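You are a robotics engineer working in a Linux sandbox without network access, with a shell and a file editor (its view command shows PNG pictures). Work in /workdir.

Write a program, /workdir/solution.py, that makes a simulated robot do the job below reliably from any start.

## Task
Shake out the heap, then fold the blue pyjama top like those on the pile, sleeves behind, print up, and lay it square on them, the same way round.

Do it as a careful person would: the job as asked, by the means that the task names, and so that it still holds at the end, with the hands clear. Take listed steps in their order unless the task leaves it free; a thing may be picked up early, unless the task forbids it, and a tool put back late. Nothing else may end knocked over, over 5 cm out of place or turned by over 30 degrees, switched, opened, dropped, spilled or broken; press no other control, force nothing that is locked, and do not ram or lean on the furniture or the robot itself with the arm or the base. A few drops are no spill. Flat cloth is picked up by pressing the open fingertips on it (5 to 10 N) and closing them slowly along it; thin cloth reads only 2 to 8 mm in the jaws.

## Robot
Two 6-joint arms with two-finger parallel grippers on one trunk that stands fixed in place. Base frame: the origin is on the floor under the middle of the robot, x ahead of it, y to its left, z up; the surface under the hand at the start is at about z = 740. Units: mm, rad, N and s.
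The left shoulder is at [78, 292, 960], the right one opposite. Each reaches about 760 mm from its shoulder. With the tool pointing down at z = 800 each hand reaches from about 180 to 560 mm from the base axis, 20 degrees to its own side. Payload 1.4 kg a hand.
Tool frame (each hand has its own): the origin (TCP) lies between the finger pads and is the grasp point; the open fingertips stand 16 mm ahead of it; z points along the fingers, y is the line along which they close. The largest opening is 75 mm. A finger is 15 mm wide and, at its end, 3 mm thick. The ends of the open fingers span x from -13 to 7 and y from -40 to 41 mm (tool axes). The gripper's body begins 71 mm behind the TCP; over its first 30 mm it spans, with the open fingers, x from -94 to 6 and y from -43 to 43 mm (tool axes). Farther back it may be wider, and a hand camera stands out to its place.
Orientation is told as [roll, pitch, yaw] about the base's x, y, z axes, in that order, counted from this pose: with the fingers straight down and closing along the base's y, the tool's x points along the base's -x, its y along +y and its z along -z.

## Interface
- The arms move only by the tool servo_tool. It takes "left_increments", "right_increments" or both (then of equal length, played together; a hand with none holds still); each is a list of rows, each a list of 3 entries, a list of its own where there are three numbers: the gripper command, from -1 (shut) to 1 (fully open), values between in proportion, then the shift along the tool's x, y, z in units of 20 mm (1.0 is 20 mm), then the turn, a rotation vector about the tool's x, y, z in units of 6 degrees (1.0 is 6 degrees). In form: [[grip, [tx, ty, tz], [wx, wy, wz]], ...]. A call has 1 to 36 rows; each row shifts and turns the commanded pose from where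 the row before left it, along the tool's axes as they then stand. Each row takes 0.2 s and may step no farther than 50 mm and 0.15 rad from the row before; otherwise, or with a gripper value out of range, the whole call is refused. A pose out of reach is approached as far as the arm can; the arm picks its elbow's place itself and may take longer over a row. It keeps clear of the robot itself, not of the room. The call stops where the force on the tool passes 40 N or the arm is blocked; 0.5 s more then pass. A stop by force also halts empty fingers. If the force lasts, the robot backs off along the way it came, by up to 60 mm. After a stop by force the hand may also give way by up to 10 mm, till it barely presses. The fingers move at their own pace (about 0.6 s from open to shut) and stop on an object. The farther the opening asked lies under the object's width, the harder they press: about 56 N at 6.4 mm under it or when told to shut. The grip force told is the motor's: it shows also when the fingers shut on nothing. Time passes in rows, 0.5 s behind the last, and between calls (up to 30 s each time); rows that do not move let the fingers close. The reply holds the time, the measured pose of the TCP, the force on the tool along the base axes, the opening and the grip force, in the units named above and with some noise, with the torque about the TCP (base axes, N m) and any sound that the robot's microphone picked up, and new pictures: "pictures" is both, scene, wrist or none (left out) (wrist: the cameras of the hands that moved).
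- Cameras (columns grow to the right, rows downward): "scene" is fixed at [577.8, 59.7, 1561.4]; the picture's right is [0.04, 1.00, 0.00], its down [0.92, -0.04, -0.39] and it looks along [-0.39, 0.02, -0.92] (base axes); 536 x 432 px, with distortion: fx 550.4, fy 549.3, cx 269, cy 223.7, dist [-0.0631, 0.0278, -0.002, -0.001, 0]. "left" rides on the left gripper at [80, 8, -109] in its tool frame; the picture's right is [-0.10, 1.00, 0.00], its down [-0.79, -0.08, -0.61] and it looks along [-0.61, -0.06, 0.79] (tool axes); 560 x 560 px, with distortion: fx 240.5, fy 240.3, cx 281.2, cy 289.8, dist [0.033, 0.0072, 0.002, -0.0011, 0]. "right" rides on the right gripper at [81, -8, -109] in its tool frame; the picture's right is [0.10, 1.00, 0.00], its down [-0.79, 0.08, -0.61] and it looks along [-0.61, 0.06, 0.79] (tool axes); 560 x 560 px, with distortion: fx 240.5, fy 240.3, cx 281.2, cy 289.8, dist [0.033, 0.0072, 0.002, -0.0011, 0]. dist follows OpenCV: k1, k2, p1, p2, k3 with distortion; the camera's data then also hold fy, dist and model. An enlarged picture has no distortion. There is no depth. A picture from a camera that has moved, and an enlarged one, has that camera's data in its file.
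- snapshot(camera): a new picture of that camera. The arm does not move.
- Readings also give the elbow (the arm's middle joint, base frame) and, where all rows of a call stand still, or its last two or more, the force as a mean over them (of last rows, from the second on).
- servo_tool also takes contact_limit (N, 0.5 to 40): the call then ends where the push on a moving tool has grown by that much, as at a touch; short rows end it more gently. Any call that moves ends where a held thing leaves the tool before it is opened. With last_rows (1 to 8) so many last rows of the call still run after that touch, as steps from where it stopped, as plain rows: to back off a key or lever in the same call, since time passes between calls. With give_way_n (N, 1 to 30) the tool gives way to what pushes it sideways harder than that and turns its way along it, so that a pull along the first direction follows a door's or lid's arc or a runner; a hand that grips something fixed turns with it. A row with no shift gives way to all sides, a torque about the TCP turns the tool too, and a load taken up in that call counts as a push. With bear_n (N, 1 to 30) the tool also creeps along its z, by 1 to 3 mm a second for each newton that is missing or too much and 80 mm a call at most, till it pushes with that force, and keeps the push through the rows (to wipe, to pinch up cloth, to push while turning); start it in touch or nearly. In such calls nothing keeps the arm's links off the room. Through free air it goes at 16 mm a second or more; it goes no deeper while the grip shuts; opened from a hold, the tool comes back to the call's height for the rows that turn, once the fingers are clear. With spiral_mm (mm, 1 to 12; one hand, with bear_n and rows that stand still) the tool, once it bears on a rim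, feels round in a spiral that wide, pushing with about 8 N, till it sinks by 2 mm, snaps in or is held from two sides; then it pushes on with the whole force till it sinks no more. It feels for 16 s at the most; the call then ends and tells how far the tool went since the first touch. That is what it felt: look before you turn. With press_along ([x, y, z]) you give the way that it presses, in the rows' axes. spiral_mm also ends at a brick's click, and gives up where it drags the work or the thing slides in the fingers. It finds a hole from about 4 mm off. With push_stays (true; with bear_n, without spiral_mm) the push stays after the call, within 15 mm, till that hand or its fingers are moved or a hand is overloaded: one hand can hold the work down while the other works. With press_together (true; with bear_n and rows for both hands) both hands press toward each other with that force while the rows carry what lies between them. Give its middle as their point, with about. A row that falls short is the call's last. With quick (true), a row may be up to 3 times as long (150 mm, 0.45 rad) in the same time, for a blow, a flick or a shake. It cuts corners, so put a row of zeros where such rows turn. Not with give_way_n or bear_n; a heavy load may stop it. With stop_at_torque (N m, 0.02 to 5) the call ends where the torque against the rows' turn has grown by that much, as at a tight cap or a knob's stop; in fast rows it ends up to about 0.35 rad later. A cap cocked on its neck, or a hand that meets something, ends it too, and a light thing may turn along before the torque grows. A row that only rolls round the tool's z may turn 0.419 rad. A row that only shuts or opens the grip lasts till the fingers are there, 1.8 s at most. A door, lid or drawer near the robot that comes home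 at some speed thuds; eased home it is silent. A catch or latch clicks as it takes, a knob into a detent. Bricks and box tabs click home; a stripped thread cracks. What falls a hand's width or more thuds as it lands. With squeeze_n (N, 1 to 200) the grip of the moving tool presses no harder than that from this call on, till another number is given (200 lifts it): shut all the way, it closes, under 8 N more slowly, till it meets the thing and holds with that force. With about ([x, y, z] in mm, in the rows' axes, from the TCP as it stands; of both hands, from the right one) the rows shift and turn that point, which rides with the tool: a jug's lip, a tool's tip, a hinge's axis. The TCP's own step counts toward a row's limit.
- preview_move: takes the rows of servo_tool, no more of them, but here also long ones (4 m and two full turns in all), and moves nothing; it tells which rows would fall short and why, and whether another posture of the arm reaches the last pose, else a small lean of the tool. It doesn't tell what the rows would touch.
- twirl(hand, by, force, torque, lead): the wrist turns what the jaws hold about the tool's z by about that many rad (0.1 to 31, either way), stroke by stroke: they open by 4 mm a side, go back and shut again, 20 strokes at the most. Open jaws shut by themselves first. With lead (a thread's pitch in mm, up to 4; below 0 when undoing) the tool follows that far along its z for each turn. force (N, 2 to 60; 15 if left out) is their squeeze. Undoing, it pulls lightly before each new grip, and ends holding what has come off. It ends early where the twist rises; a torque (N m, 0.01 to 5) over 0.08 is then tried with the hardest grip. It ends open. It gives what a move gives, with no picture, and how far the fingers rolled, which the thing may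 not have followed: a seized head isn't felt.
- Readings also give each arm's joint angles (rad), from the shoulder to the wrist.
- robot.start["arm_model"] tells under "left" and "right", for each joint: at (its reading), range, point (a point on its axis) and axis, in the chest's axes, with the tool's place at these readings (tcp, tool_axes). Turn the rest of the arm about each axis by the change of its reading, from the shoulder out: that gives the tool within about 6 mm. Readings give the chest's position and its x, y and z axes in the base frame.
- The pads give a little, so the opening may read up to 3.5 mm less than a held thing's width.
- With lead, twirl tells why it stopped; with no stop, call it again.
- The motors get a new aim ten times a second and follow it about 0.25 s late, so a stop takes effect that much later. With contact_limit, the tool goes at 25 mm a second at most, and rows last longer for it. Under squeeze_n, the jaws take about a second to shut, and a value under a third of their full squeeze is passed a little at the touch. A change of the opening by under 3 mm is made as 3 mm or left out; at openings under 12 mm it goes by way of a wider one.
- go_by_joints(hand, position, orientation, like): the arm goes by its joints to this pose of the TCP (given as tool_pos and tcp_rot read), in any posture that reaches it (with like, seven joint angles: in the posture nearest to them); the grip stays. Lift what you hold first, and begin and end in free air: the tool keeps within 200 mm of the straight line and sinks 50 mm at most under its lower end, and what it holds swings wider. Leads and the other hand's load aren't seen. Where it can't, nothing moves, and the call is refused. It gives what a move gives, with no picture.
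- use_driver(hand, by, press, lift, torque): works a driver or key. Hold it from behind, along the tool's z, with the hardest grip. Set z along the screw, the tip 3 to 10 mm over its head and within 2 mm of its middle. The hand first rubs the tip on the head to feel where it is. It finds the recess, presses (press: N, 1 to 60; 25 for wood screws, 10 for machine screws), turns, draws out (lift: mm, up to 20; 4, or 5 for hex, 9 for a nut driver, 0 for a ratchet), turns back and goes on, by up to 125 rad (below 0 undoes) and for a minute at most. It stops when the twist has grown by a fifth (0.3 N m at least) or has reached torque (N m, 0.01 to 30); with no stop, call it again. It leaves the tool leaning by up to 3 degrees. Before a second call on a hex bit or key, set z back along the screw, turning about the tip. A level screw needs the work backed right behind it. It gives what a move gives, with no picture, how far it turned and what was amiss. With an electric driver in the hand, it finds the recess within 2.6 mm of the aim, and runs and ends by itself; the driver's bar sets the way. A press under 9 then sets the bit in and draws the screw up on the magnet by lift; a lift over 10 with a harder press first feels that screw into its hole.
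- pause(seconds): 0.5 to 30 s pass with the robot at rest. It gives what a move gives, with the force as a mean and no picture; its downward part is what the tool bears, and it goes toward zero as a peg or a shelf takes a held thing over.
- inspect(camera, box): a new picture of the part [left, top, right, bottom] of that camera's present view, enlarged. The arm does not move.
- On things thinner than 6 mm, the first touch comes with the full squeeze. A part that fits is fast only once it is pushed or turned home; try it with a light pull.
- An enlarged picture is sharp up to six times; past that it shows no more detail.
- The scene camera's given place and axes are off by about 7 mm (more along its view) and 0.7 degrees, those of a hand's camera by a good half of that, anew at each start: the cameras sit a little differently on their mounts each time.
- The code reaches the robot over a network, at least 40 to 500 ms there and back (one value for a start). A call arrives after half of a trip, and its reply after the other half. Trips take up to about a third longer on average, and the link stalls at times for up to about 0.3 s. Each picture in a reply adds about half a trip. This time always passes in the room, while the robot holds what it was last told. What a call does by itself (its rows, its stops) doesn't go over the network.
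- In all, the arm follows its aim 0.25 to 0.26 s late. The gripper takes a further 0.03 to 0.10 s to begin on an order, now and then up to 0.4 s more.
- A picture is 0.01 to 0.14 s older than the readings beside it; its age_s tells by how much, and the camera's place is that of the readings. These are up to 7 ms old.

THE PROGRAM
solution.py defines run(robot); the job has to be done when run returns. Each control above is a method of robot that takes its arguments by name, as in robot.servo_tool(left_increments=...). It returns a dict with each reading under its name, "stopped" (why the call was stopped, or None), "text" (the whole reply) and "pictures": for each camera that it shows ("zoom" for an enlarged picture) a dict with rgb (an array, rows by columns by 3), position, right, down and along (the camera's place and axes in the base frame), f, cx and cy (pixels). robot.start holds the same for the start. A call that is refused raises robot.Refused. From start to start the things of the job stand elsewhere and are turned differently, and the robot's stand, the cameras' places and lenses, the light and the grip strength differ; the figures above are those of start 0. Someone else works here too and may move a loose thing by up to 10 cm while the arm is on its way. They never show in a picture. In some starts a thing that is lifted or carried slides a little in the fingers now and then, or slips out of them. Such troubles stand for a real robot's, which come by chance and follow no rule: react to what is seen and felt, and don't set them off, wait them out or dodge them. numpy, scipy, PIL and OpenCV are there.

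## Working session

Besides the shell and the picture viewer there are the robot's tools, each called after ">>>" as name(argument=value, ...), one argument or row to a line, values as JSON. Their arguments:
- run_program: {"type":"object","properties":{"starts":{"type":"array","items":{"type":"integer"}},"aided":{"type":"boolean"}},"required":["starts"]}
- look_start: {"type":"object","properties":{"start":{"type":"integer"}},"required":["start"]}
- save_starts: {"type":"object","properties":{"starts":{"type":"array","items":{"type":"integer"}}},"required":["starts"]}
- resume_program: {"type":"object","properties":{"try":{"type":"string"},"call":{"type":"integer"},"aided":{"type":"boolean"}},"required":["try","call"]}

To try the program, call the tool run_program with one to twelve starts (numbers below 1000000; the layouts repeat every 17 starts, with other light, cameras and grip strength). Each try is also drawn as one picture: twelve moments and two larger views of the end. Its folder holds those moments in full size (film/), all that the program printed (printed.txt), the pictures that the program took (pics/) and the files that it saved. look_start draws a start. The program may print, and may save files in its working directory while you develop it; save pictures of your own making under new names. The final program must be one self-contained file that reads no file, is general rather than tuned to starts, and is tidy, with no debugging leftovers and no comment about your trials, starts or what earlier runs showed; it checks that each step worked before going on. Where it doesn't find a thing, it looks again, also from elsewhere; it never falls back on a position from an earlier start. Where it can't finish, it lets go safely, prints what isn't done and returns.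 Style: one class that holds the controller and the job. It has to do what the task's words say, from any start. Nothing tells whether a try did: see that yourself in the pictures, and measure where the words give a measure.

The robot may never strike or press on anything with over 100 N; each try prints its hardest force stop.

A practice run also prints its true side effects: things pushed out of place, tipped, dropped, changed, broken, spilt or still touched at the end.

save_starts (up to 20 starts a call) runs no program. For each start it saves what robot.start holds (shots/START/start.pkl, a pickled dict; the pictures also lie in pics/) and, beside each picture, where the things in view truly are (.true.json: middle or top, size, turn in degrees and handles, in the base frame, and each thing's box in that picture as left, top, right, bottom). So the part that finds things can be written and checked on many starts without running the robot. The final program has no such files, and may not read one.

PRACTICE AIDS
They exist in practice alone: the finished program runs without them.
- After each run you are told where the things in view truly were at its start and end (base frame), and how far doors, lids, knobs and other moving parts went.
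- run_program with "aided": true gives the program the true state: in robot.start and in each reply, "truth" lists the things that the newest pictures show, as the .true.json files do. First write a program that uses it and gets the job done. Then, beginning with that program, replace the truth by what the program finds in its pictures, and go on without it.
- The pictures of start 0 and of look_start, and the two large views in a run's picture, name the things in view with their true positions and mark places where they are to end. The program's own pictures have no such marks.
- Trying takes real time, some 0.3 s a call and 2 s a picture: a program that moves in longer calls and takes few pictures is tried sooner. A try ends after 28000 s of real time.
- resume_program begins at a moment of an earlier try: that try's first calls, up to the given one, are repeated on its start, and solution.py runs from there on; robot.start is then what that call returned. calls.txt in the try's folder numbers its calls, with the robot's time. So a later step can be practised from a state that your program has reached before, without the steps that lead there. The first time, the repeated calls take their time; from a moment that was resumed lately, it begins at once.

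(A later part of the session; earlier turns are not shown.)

View /workdir/tmp/a.png

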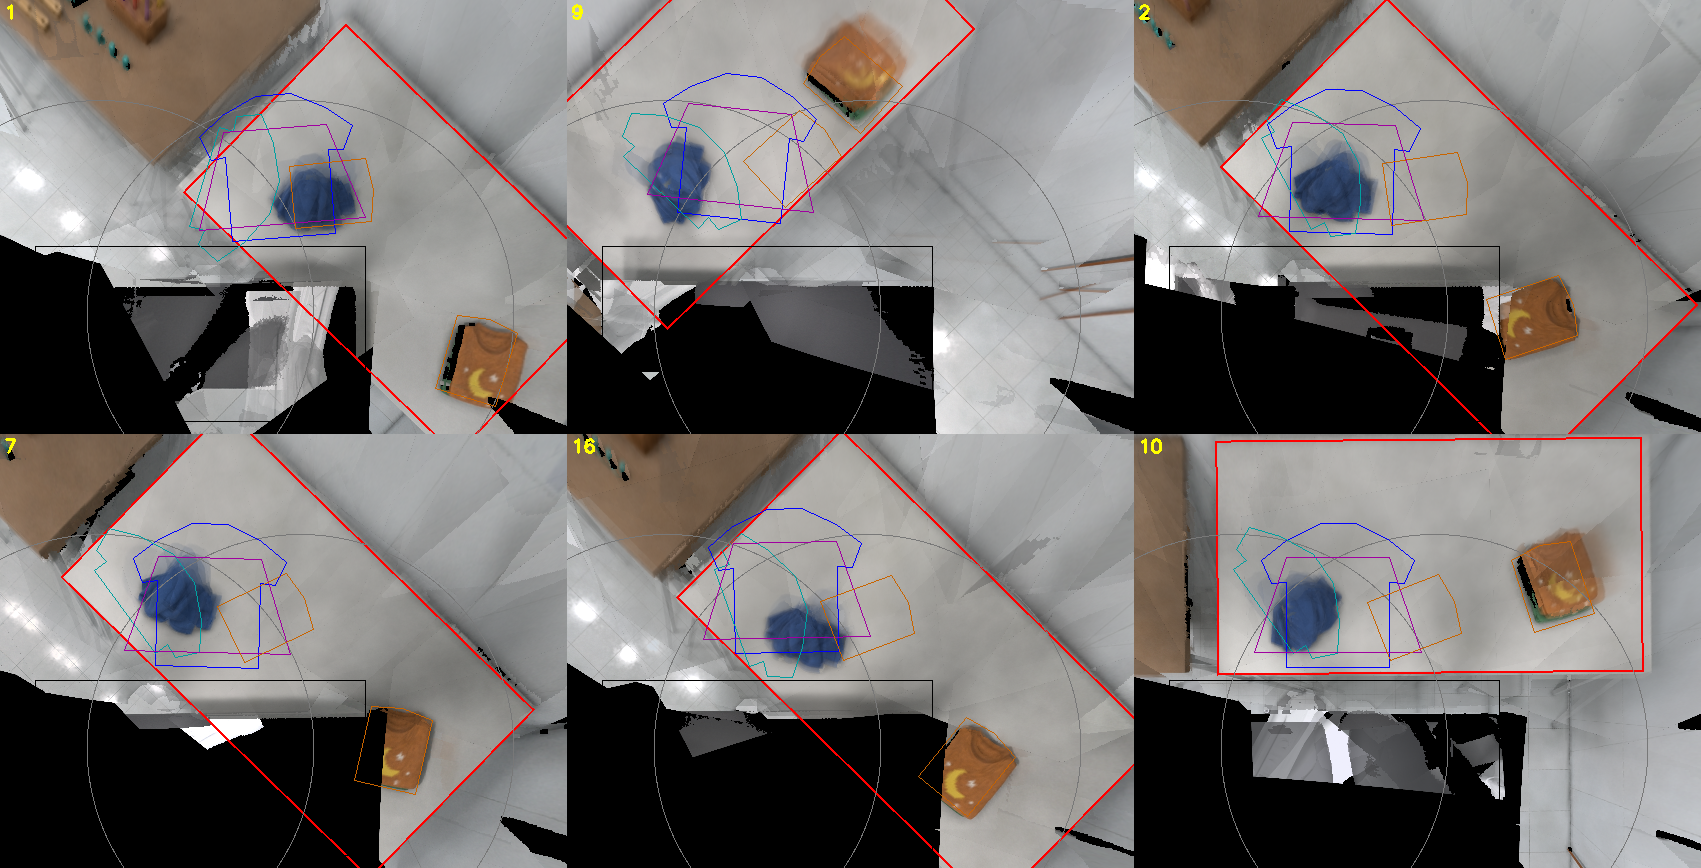

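```bash
cd /workdir; awk '/^hem /,/^HALF/' runs/028_start1/log.txt | grep -v -E "^pile score|^PILE" | cut -c1-210 | head -75; grep -h -E "^mark|^shift" runs/028_start{0,3,5,8,13}/log.txt | paste -sd' ' | sed 's/shift left/\nshift left/g' | cut -c1-200
```

```text
hem [[612.6625216303314, 126.58528404038847], [607.9810597725262, -158.78830253495298]] 285.4119829299393
t 71.7 real 250  | l [ 569 -101  827] e[0 0 5] F[-11   6   1] g32.8 | r [ 608 -347  829] e[2 3 2] F[2 1 0] g33.0
shift left [16.  9.] [16.7  7.3] 0.98
shift right [  4. -14.] [ 0.1 -6. ] 0.94
t 73.9 real 252  | l [581 -83 779] e[ 3 -2 12] F[1 0 1] g32.8 | r [ 605 -347  781] e[ 6  2 10] F[1 0 2] g33.0
t 75.9 real 260  | l [579 -82 745] e[ 3 -3 13] F[-4  2  3] g31.9 | r [ 601 -348  747] e[ 5  2 13] F[-4  0  3] g31.0
t 82.0 real 295  | l [579 -82 728] e[10 -8 29] F[-4  2  5] g3.3 | r [ 601 -348  733] e[13  0 26] F[-1  1  6] g2.9
t 85.1 real 316  | l [ 427 -114 1151] e[  1  -6 -13] F[ 1  0 -3] g3.1 | r [ 471 -360 1155] e[ 3 -2 -8] F[-3  2 -6] g2.6
t 86.6 real 323  | l [ 424 -105 1227] e[  1  -5 -16] F[ 2 -2 -1] g3.1 | r [ 469 -371 1233] e[  2   0 -12] F[1 0 0] g2.6
hem width 264 259
t 88.3 real 330  | l [ 424 -105 1227] e[ 1 -4 10] F[-2  3 -2] g3.1 | r [ 469 -371 1233] e[-2  6 12] F[-3  0 -4] g2.6
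t 92.1 real 347  | l [ 677  -59 1193] e[-2 -1 -2] F[-6  4 -2] g3.1 | r [ 718 -327 1201] e[-5  1 -2] F[-6  2 -3] g2.6
t 97.6 real 383  | l [ 286 -135  771] e[ 1 -6  6] F[-4  6  1] g1.8 | r [ 331 -396  771] e[6 3 4] F[1 0 2] g2.4
t 98.7 real 390  | l [ 286 -135  771] e[ 1 -6  6] F[-1  3  0] g25.7 | r [ 331 -396  771] e[5 2 4] F[-1  1  2] g26.4
t 100.7 real 398  | l [ 294 -130  842] e[-2 -1  0] F[ 4 -7  1] g25.7 | r [ 335 -397  842] e[1 0 0] F[-4  1  0] g26.4
t 103.3 real 401  | l [ 332  -19 1110] e[  1  -6 -10] F[-1  1 -3] g25.7 | r [ 258 -271 1110] e[ 0  2 -4] F[-1 -2 -4] g26.4
TRUE neck [26. 15.] own [[376, -136], [386, 147], [123, 248], [137, -216]] top 771.0
FLAT -161 s 18.0 408.0 sides [-148.7  163.3]
t 108.5 real 408  | l [432 -79 829] e[ 2 -1  1] F[ 4 -5  1] g43.8 | r [ 533 -344  829] e[-3  1  4] F[-8  1  0] g44.4
mark [ 9.  -1.3] -0.6
shift left [ 1. -2.] [8.  1.5] 0.98
mark [ -6.3 -14.2] -0.2
shift right [ 3. -9.] [-7.9 -9.4] 0.98
t 110.7 real 410  | l [439 -74 781] e[ 1 -3  9] F[-3  1  2] g43.8 | r [ 526 -355  781] e[ 1  2 10] F[1 0 2] g44.4
t 112.2 real 415  | l [438 -72 747] e[ 2 -4 13] F[ 0 -1  2] g43.8 | r [ 525 -356  747] e[ 3  2 12] F[3 0 3] g44.4
t 118.3 real 463  | l [438 -72 730] e[  7 -10  28] F[-4  3  6] g5.5 | r [ 525 -356  735] e[ 8  0 22] F[-2  1  6] g3.1
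t 121.2 real 489  | l [ 425  -67 1046] e[  3  -2 -15] F[-5  4 -5] g3.1 | r [ 530 -350 1047] e[ 0  0 -6] F[-5  0 -4] g3.1
t 122.3 real 500  | l [ 425  -67 1046] e[2 1 9] F[-2  2 -1] g3.1 | r [ 530 -350 1047] e[-2  2 -8] F[-6  0 -4] g3.1
mid width 272 291 288
t 126.7 real 548  | l [ 525 -309  992] e[-5 -5  5] F[-4  4  1] g2.9 | r [ 237 -242 1006] e[ 3 -1  5] F[4 0 1] g2.9
t 131.1 real 588  | l [603 -43 761] e[ 3 -2 13] F[ 1 -2 -2] g2.9 | r [323  22 766] e[1 1 2] F[-4 -3  3] g2.9
t 132.2 real 596  | l [603 -43 761] e[ 3 -2 14] F[0 0 2] g25.7 | r [323  22 766] e[0 1 1] F[ 0 -1 -1] g26.0
t 133.9 real 604  | l [605 -48 838] e[3 2 3] F[-10   6   0] g26.0 | r [323  17 836] e[ 0  2 -4] F[ 2  3 -2] g26.0
t 138.6 real 612  | l [ 290  300 1090] e[ 2 -1  2] F[ 0 -1  0] g26.0
t 145.6 real 618  | r [ -58 -724 1043] e[1 1 0] F[ 2  6 -4] g26.0
t 149.8 real 622  | r [ -82 -795  849] e[-3  5  5] F[-2 -7  2] g74.8
t 151.1 real 623  | r [ -82 -795  804] e[-4  3  8] F[1 5 1] g74.8
t 152.8 real 625  | r [ -82 -795  755] e[-6 -1 46] F[-2 -6 15] g74.8
t 157.5 real 633  | r [ 281 -692  754] e[-10 -29  40] F[ -2 -10  12] g74.6
t 162.5 real 641  | r [ 444 -367  754] e[ 20 -34  39] F[ 0 -7 18] g74.8
t 163.8 real 642  | r [ 417 -334  754] e[ 44 -38  41] F[ 1 -8 20] g74.4
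t 165.7 real 645  | r [ 460 -372  865] e[-5 -1 -7] F[-2  0 -3] g74.8
t 169.0 real 648  | r [ 391 -383 1019] e[ 0 -3 -6] F[ 2 -1 -1] g74.8
t 173.1 real 654  | r [ 434 -395  848] e[ 0 -3  6] F[ 1 -1  2] g74.8
t 174.4 real 654  | r [ 434 -395  803] e[ 2 -3  6] F[1 0 2] g74.8
t 176.1 real 656  | r [ 434 -395  756] e[ 6 -4 33] F[-2 -1 14] g74.8
t 178.2 real 659  | r [ 418 -388  756] e[19 -7 34] F[ 3 -1 16] g74.8
t 179.3 real 661  | r [ 404 -384  756] e[ 31 -11  34] F[ 5 -1 16] g74.8
t 181.2 real 664  | r [ 436 -396  860] e[-3  1 -7] F[-1  1 -3] g74.8
t 182.9 real 666  | r [ 391 -383 1019] e[ 2  0 -8] F[3 0 0] g74.8
t 186.5 real 671  | r [ 290 -300 1090] e[-2  1  3] F[ 2 -2  3] g74.8
t 190.0 real 674  | l [ 297 -134 1081] e[-2  3  2] F[-1  2 -2] g26.0
left offset [-14.3  19.8]
t 194.4 real 680  | l [ 264   82 1110] e[ 2 -6  1] F[ 2 -2  3] g26.0 | r [ 239 -210 1110] e[ 3  4 -2] F[ 2 -2 -1] g74.8
TRUE neck [-12. 142.] own [[-67, -1], [36, 264], [117, 231], [-1, -67]] top 778.0
HALF L 130 skew 18.5 packet [ -63. -126.] [171. 238.]

shift left [-2.  6.] [-2.3  4.6] 0.91 shift right [-7. -7.] [-6.  -3.6] 0.99 
shift left [23. 10.] [10.1 10.1] 0.97 shift right [ 9. -9.] [ 4.9 -9.5] 0.96 mark [7.9 4.3] -0.0 
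shift left [0. 1.] [8.1 1.3] 0.95 mark [-7.3 -2.7] -0.0 shift right [-2. -8.] [-7.  -5.8] 0.95 
shift left [-4. -1.] [-3.7 -1.5] 0.97 mark [-9.3 -1.6] 2.2 shift right [ -5. -10.] [-6.6 -5.5] 0.99 
shift left [-11.   6.] [-10.8   4. ] 0.95 shift right [ 5. -2.] [ 4.9 -0.9] 0.97 
shift left [-1. 15.] [1.1 6.1] 0.96 shift right [10. -6.] [10.5 -3.9] 0.97 mark [-2.4  7.1] -0.2 
shift left [ 1. 12.] [-2.2  8.3] 0.98 shift right [ 2. -9.] [ 2.4 -6. ] 0.98 mark [-6.9  5.1] -1.1 
shift left [-9.  9.] [-5.8  3.3] 0.98 mark [ 2.5 -4.4] 3.0 shift right [  7. -10.] [ 2.8 -4.8] 0.97 
shift left [-10.   8.] [-10.3   7.2] 0.94 shift right [1. 6.] [0.5 3.9] 0.96 
shift left [4. 7.] [2.9 7.3] 0.94 shift right [12.  1.] [6.2 0.7] 0.95 mark [-8.  1.] -0.5 
shift left [-4.  3.] [-8.   2.1] 0.97 mark [2.2 1.9] -1.3 shift right [-2.  1.] [2.1 0.5] 0.99 mark [-10.1   2. ] -0.8 
shift left [-7.  8.] [-8.9  0.2] 0.97 mark [ 0.3 -1.4] 0.8 shift right [ 5. -4.] [ 1.1 -2.6] 0.98 
shift left [-11.  -4.] [-11.1  -3.2] 0.95 shift right [-5.  0.] [-5.   0.3] 0.99 
shift left [ 1. -6.] [ 0.  -2.2] 0.92 shift right [ 9. -4.] [ 9.3 -3. ] 0.95 mark [-3.1 -2.2] -0.3 
shift left [-5. -5.] [-3.1 -3.4] 0.94 shift right [-1. -2.] [-1.  -1.3] 0.98 mark [-6.6 -2.6] -0.5 
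shift left [-3.  2.] [-6.9 -2.3] 0.96 mark [ 6.1 -3.8] -0.0 shift right [ 13. -10.] [ 6.1 -3.8] 0.98 
shift left [0. 6.] [-0.4  4.7] 0.91 shift right [-7. -2.] [-6.5 -0.4] 0.94 
shift left [10.  8.] [10.7  6.6] 0.97 shift right [  4. -12.] [ 5.9 -8.1] 0.97 mark [4.3 5.7] -1.0 
shift left [5. 5.] [4.2 3.3] 0.97 mark [ 1.5 -5. ] -1.1 shift right [-6. -2.] [ 1.6 -1.4] 0.98 mark [-2.2  4. ] -1.5 
shift left [-2.  4.] [-0.8  1.9] 0.96 mark [ 3.  -4.6] 1.7 shift right [ 5. -5.] [ 1.7 -2.6] 0.91
```

View /workdir/runs/028_start1/film.png

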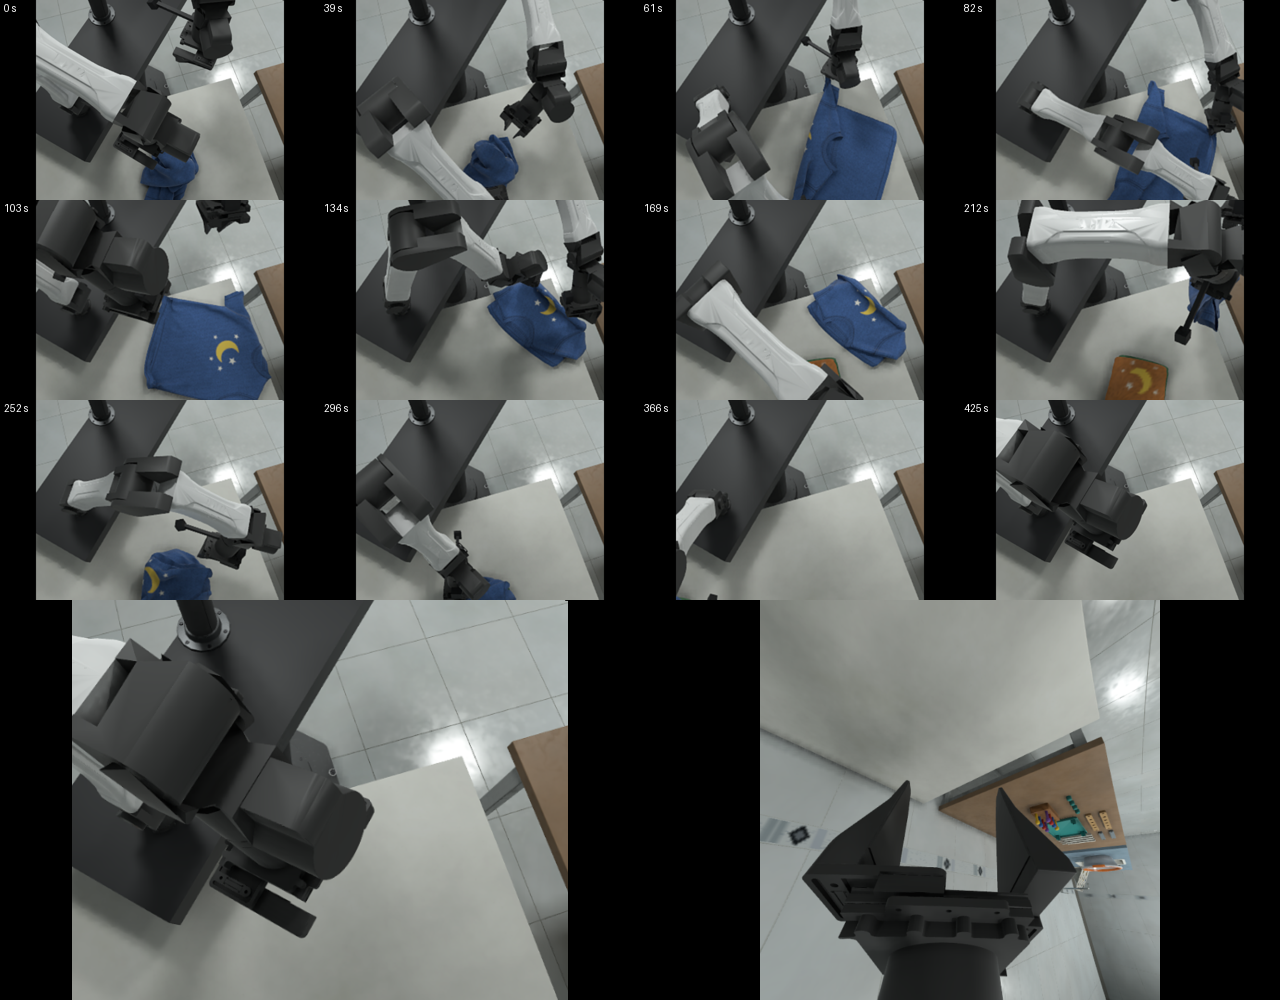

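```bash
cd /workdir && ls dev tmp | head -100 && wc -l dev/*.py && cat dev/a_geom.py
```

```text
dev:
a_geom.py
b_arm.py
base.py
c_eye.py
d_map.py
e_hand.py
exp10.py
exp11.py
exp12.py
exp13.py
f_room.py
fake.py
fitcal.py
fitcal2.py
fitcal3.py
fitgap.py
g_pile.py
h_job.py
kin.py
manh.py
mk.sh
off.py
probe3.py
push1.py
sfm.py
show.py
st.py
stage.py
vis.py
z_dev.py

tmp:
a.png
b.png
c.png
col.py
cols.py
cov.py
dbg.py
dbg.txt
dry_start0
dry_start1
dry_start10
dry_start11
dry_start12
dry_start13
dry_start14
dry_start15
dry_start16
dry_start2
dry_start20
dry_start22
dry_start23
dry_start28
dry_start3
dry_start31
dry_start32
dry_start4
dry_start5
dry_start6
dry_start7
dry_start8
dry_start9
fitc.py
fitd.py
jf.py
jf2.py
k1.py
lay.py
laymap.py
layouts.pkl
log.txt
m0.png
m1.png
m1.py
m2.png
m4.txt
m5.txt
manh_4.pkl
manh_5.pkl
manh_8.pkl
o1
o4.txt
o5.txt
o8.txt
op.py
p1.txt
p2.txt
pf.py
pfit.py
pp.py
pt.py
pushsim.py
raw.py
sfm_4.pkl
sfm_5.pkl
sfm_8.pkl
shear.py
sv0.pkl
   232 dev/a_geom.py
   178 dev/b_arm.py
   189 dev/base.py
   164 dev/c_eye.py
    95 dev/d_map.py
   132 dev/e_hand.py
     5 dev/exp10.py
     7 dev/exp11.py
    19 dev/exp12.py
     4 dev/exp13.py
   157 dev/f_room.py
    57 dev/fake.py
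    54 dev/fitcal.py
    26 dev/fitcal2.py
    45 dev/fitcal3.py
    41 dev/fitgap.py
   175 dev/g_pile.py
   161 dev/h_job.py
    48 dev/kin.py
    58 dev/manh.py
    22 dev/off.py
    31 dev/probe3.py
    24 dev/push1.py
    38 dev/sfm.py
     9 dev/show.py
    20 dev/st.py
    19 dev/stage.py
    30 dev/vis.py
    53 dev/z_dev.py
  2093 total
"""Shakes out a crumpled pyjama top, folds it and lays it on the pile of folded ones.

Units are mm, degrees and N, in the robot's base frame. A pose is (position, rotation matrix) of a
hand's TCP. On the garment, s runs from the collar to the hem and t across it from its middle.
"""
import itertools

import cv2
import numpy as np
from scipy import ndimage
from scipy.optimize import least_squares
from scipy.spatial.transform import Rotation

HANDS = ("left", "right")
TABLE_Z = 740.0
PILE_Z = 782.0
PILE_HALF = np.array([114.5, 94.5])
PILE_GYRATION = 95.0  # of its friction on the table
PUSH_LEAN, PUSH_Z, PUSH_STEP, PUSH_GAIN = 6, 748, 16, 0.4
MOON = np.array([165.0, -10.0])  # (s, t) of the middle of the print's moon
# The print as discs (s and t from there, radius): the moon, the bite out of it, and the stars.
PRINT_DISCS = [(-8.8, 11.2, 39.8), (-24.1, 30.3, 33.1), (-27, 37, 8), (-32, -46, 5), (10, 67, 5), (38, -31, 5), (42, 41, 5)]
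# Poses (radius, azimuth, z, tilt, spin) of the left and right hand from which the room is first seen.
SURVEY = [((330, 8, 1030, 12, 30), (330, -10, 1030, 12, -30)), ((380, -35, 1060, 23, -30), (320, -55, 1060, 15, 30)),
          ((220, -25, 1110, 32), (220, 25, 1110, 32))]
# Ways (s, height, tilt) along which the hands lay the top down: by its cuffs, by its hem, and by its middle.
CUFF_LAY = [(660, 350, 60), (640, 295, 55), (545, 185, 40), (430, 75, 20), (345, 15, 5)]
HEM_LAY = [(715, 455, 70), (690, 415, 65), (600, 320, 55), (500, 215, 45), (400, 110, 30), (312, 14, 10)]
HALF_LAY = [(290, 250, 45), (260, 205, 45), (150, 140, 35), (50, 55, 25), (10, 12, 20)]
PILE_LAY = [(-70, 305, 30), (5, 250, 35), (103, 196, 45), (73, 194, 45), (-27, 98, 35), (-67, 34, 45), (-79, 16, 45)]
CUFF_INSETS, CUFF_CLOSING, CUFF_OPENING, CUFF_SPIN = [(-10, 0), (12, -12)], 48, 30, 30
HEM_INSET, HEM_CLOSING, HEM_OPENING, HEM_TAUT = (8, 20), 90, 35, 10
HALF_LENGTH, MID_SKEW, MID_INSET, MID_OPENING, MID_TAUT = 217, 2.0, 20, 44, 15
SIDE_FOLD, SHOULDER_INSET, FOLD_INSET, LINE_OPENING, LINE_TAUT, LAY_FORWARD, OFFSET_GAIN = 94, 20, 18, 44, 15, 6, 1.0
UP = np.array([0.0, 0.0, 1.0])
FINGERS_DOWN = np.diag([-1.0, 1.0, -1.0])
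FINGERTIPS = np.array([-3.0, 0.0, 16.0])
FINGER_SLANTS = np.array([[22.0, 12.0], [22.0, -12.0], [0.0, 15.0], [0.0, -15.0]])  # of the shut fingers' edges, about y and x
OPEN_TIP = np.array([5.1, 39.6, 16.0])
CAMERA = np.array([80.0, 0.0, -109.0])
WRIST_TO_TCP = np.array([44.0, 0.0, 166.3])
ARM_BASE = {"left": np.array([60.0, 300.0, 960.0]), "right": np.array([60.0, -300.0, 960.0])}
SHOULDER, UPPER_ARM, FOREARM, FOREARM_BEND, WRIST = 20.0, 264.0, 252.24, 0.24018, 73.9
JOINT_MIN = np.array([-2.58, -1.535, 0.6, -1.535, 0.035, -2.059])
JOINT_MAX = np.array([2.58, 2.059, 3.054, 1.535, 3.106, 2.059])
JOINT_LAG = np.array([4.5, 15, 12, 12, 9.5, 8.3]) / 1000  # how far friction makes a joint trail its command
JOINT_SAG = np.array([0, -2, 7, -1, 0, 0]) / 1000
ARM_STIFFNESS = 65000.0  # N/mm downward, times the square of the reach
PLATFORM = np.array([262.0, 494.0, 935.0])
# Spheres that wrap an arm: link (upper arm, forearm, wrist, tool), x and z on it, radius, and how far the centre
# stays from the platform and from the table.
SPHERE_LINK, SPHERE_X, SPHERE_Z, SPHERE_RADIUS, PLATFORM_GAP, TABLE_GAP = np.array([
    [0, 190, 0, 40, 0, 0], [0, 266, 0, 55, 0, 0], [1, 68, 43, 52, 50, 50], [1, 122, 34, 38, 50, 50],
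    [1, 184, 12, 33, 45, 50], [1, 256, 0, 42, 50, 60], [2, 0, -78, 38, 22, 60], [2, 50, -82, 35, 22, 40],
    [2, 90, -88, 29, 22, 40], [3, -44, -130, 42, 22, 60], [3, -44, -90, 52, 22, 55], [3, -28, -55, 42, 22, 38],
    [3, -10, -25, 26, 22, 15], [3, 0, 0, 20, 22, -99], [3, 25, -115, 18, 22, 25], [3, 80, -109, 22, 22, 26]]).T


def turn(axis, degrees):
    """Rotation matrix about the x (0), y (1) or z (2) axis."""
    c, s = np.cos(np.radians(degrees)), np.sin(np.radians(degrees))
    i, j = (axis + 1) % 3, (axis + 2) % 3
    matrix = np.eye(3)
    matrix[i, i], matrix[i, j], matrix[j, i], matrix[j, j] = c, -s, s, c
    return matrix


def from_rotvec(vector):
    return Rotation.from_rotvec(vector).as_matrix()


def to_rotvec(matrix):
    return Rotation.from_matrix(matrix).as_rotvec()


def unit(degrees):
    return np.stack([np.cos(np.radians(degrees)), np.sin(np.radians(degrees))], axis=-1)


def bearing(vector):
    return np.degrees(np.arctan2(np.asarray(vector)[..., 1], np.asarray(vector)[..., 0]))


def wrap(degrees, period=360.0):
    return (degrees + period / 2) % period - period / 2


def at_height(xy, z):
    return np.array([xy[0], xy[1], z], float)


def attitude(heading, tilt, spin=0.0):
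    """Fingers that lean by tilt toward the heading; at no spin they close across the heading."""
    return turn(2, heading) @ turn(1, -tilt) @ turn(2, spin) @ FINGERS_DOWN


def joints_for(hand, pose):
    """Joint angles (rad) that give a pose; where the arm is too short, the elbow's lies far beyond its range."""
    position, rotation = pose[:2]
    wrist = position - rotation @ WRIST_TO_TCP - ARM_BASE[hand]
    pan = np.arctan2(wrist[1], wrist[0])
    into_plane = turn(2, -np.degrees(pan))
    fingers, wrist = into_plane @ rotation[:, 2], into_plane @ wrist
    side, pitch = np.arcsin(np.clip(fingers[1], -1, 1)), np.arctan2(fingers[0], -fingers[2])
    u, v = wrist[0] - SHOULDER - WRIST * np.sin(pitch), wrist[2] + WRIST * np.cos(pitch)
    span = np.hypot(u, v)
    cosine = (UPPER_ARM ** 2 + span ** 2 - FOREARM ** 2) / (2 * UPPER_ARM * span)
    upper = np.arctan2(v, u) + np.arccos(np.clip(cosine, -1, 1))
    fore = np.arctan2(v - UPPER_ARM * np.sin(upper), u - UPPER_ARM * np.cos(upper)) - FOREARM_BEND
    lacking = max(span - UPPER_ARM - FOREARM, 0) / 50
    roll = (turn(1, -np.degrees(pitch)) @ turn(0, np.degrees(side))).T @ into_plane @ rotation @ FINGERS_DOWN
    return np.array([pan, np.pi / 2 - upper, upper - fore - lacking, np.pi / 2 + fore - pitch, np.pi / 2 + side,
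                     np.arctan2(roll[1, 0], roll[0, 0])])


def pose_for(hand, joints):
    upper = np.pi / 2 - joints[1]
    fore = upper - joints[2] + FOREARM_BEND
    pitch = np.pi - joints[1] - joints[2] - joints[3]
    wrist = np.array([SHOULDER + UPPER_ARM * np.cos(upper) + FOREARM * np.cos(fore) + WRIST * np.sin(pitch), 0.0,
                      UPPER_ARM * np.sin(upper) + FOREARM * np.sin(fore) - WRIST * np.cos(pitch)])
    pan = turn(2, np.degrees(joints[0]))
    rotation = (pan @ turn(1, -np.degrees(pitch)) @ turn(0, np.degrees(joints[4]) - 90)
                @ turn(2, np.degrees(joints[5])) @ FINGERS_DOWN)
    return ARM_BASE[hand] + pan @ wrist + rotation @ WRIST_TO_TCP, rotation


def spheres(hand, pose, joints):
    """Centres of the spheres that wrap an arm."""
    upper = np.pi / 2 - joints[1]
    slopes = np.exp(1j * np.array([upper, upper - joints[2] + FOREARM_BEND, np.pi - joints[1:4].sum()]))
    starts = SHOULDER + np.cumsum([0, UPPER_ARM * slopes[0], FOREARM * slopes[1]])
    on_arm = SPHERE_LINK < 3
    link = SPHERE_LINK[on_arm]
    flat = starts[link] + slopes[link] * (SPHERE_X + 1j * SPHERE_Z)[on_arm]
    arm = ARM_BASE[hand] + np.array([flat.real * np.cos(joints[0]), flat.real * np.sin(joints[0]), flat.imag]).T
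    return np.vstack([arm, pose[0] + np.array([SPHERE_X, SPHERE_Z]).T[~on_arm] @ pose[1][:, ::2].T])


def sphere_gaps(left, right):
    return np.linalg.norm(left[:, None] - right, axis=2) - SPHERE_RADIUS[:, None] - SPHERE_RADIUS


def gap_between(poses):
    """The free space between the two arms at {hand: pose}."""
    return float(sphere_gaps(*(spheres(hand, poses[hand], joints_for(hand, poses[hand])) for hand in HANDS)).min())


def tips_of(pose):
    return pose[0] + pose[1] @ FINGERTIPS


def on_tips(point, rotation):
    """The pose whose lowest fingertip edge is at a point."""
    return np.array(point, float) - rotation @ FINGERTIPS + UP * 9 * abs(rotation[2, 0]), rotation


def raised(pose, height):
    return pose[0] + UP * height, pose[1]


def backed(pose, distance):
    return pose[0] - distance * pose[1][:, 2], pose[1]


def azimuth(hand, point):
    return bearing(np.asarray(point)[..., :2] - ARM_BASE[hand][:2])


def radial_pose(hand, radius, azimuth, z, tilt, spin=0.0):
    return at_height(ARM_BASE[hand][:2] + radius * unit(azimuth), z), attitude(azimuth, tilt, spin)


def off_platform(xy):
    """How far points lie beside the robot's platform, seen from above."""
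    beyond = np.abs(xy) - PLATFORM[:2]
    return np.linalg.norm(np.maximum(beyond, 0), axis=-1) + np.minimum(beyond.max(axis=-1), 0)


def print_pattern():
    """Weights, on cells of 2 mm round the moon's middle, of where the print lies."""
    cells = np.moveaxis(np.mgrid[-80:81:2, -80:81:2], 0, -1)
    outer, inner, *stars = (np.clip((radius - np.linalg.norm(cells - (s, t), axis=2)) / 3 + 0.5, 0, 1)
                            for s, t, radius in PRINT_DISCS)
    pattern = np.maximum(outer - inner, 0) + 1.5 * sum(stars)
    return (pattern / pattern.sum()).astype(np.float32)


def box_pattern(half):
    """Weights, on cells of 2 mm, of a rectangle's rim: positive inside its edges and negative outside."""
    outside = (np.abs(np.moveaxis(np.mgrid[-180:181:2, -180:181:2], 0, -1)) - half).max(axis=2)
    pattern = -np.tanh(outside / 3) * (np.abs(outside) < 26)
    return (pattern / np.abs(pattern).sum()).astype(np.float32)


class Unfinished(Exception):
    """The job cannot go on; the message tells why."""


class Setback(Exception):
    """A step did not work, and the top has to be spread out anew; the message tells why."""


class Frame:
    """Plane coordinates (s, t) with their origin and the heading of s in the base frame, and a grid on them."""

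    def __init__(self, origin, heading, s_range=(-400, 400), t_range=(-400, 400), cell=2.0):
        self.origin, self.heading, self.cell = np.array(origin[:2], float), heading, cell
        self.s, self.t = np.arange(*s_range, cell), np.arange(*t_range, cell)
        self.shape = len(self.s), len(self.t)

    def xy(self, s, t):
        return self.origin + np.multiply.outer(s, unit(self.heading)) + np.multiply.outer(t, unit(self.heading + 90))

    def st(self, xy):
        return (np.asarray(xy)[..., :2] - self.origin) @ np.array([unit(self.heading), unit(self.heading + 90)]).T

    def moved(self, s, t, degrees=0.0):
        return Frame(self.xy(s, t), self.heading + degrees)

    def grid(self, s_range, t_range, cell=2.0):
        return Frame(self.origin, self.heading, s_range, t_range, cell)

    def points(self, z):
        return np.dstack([self.xy(*np.meshgrid(self.s, self.t, indexing="ij")), np.full(self.shape, z)])

    def cells(self, mask):
        """The (s, t) of a mask's cells."""
        return np.c_[self.s[rows], self.t[columns]]
```

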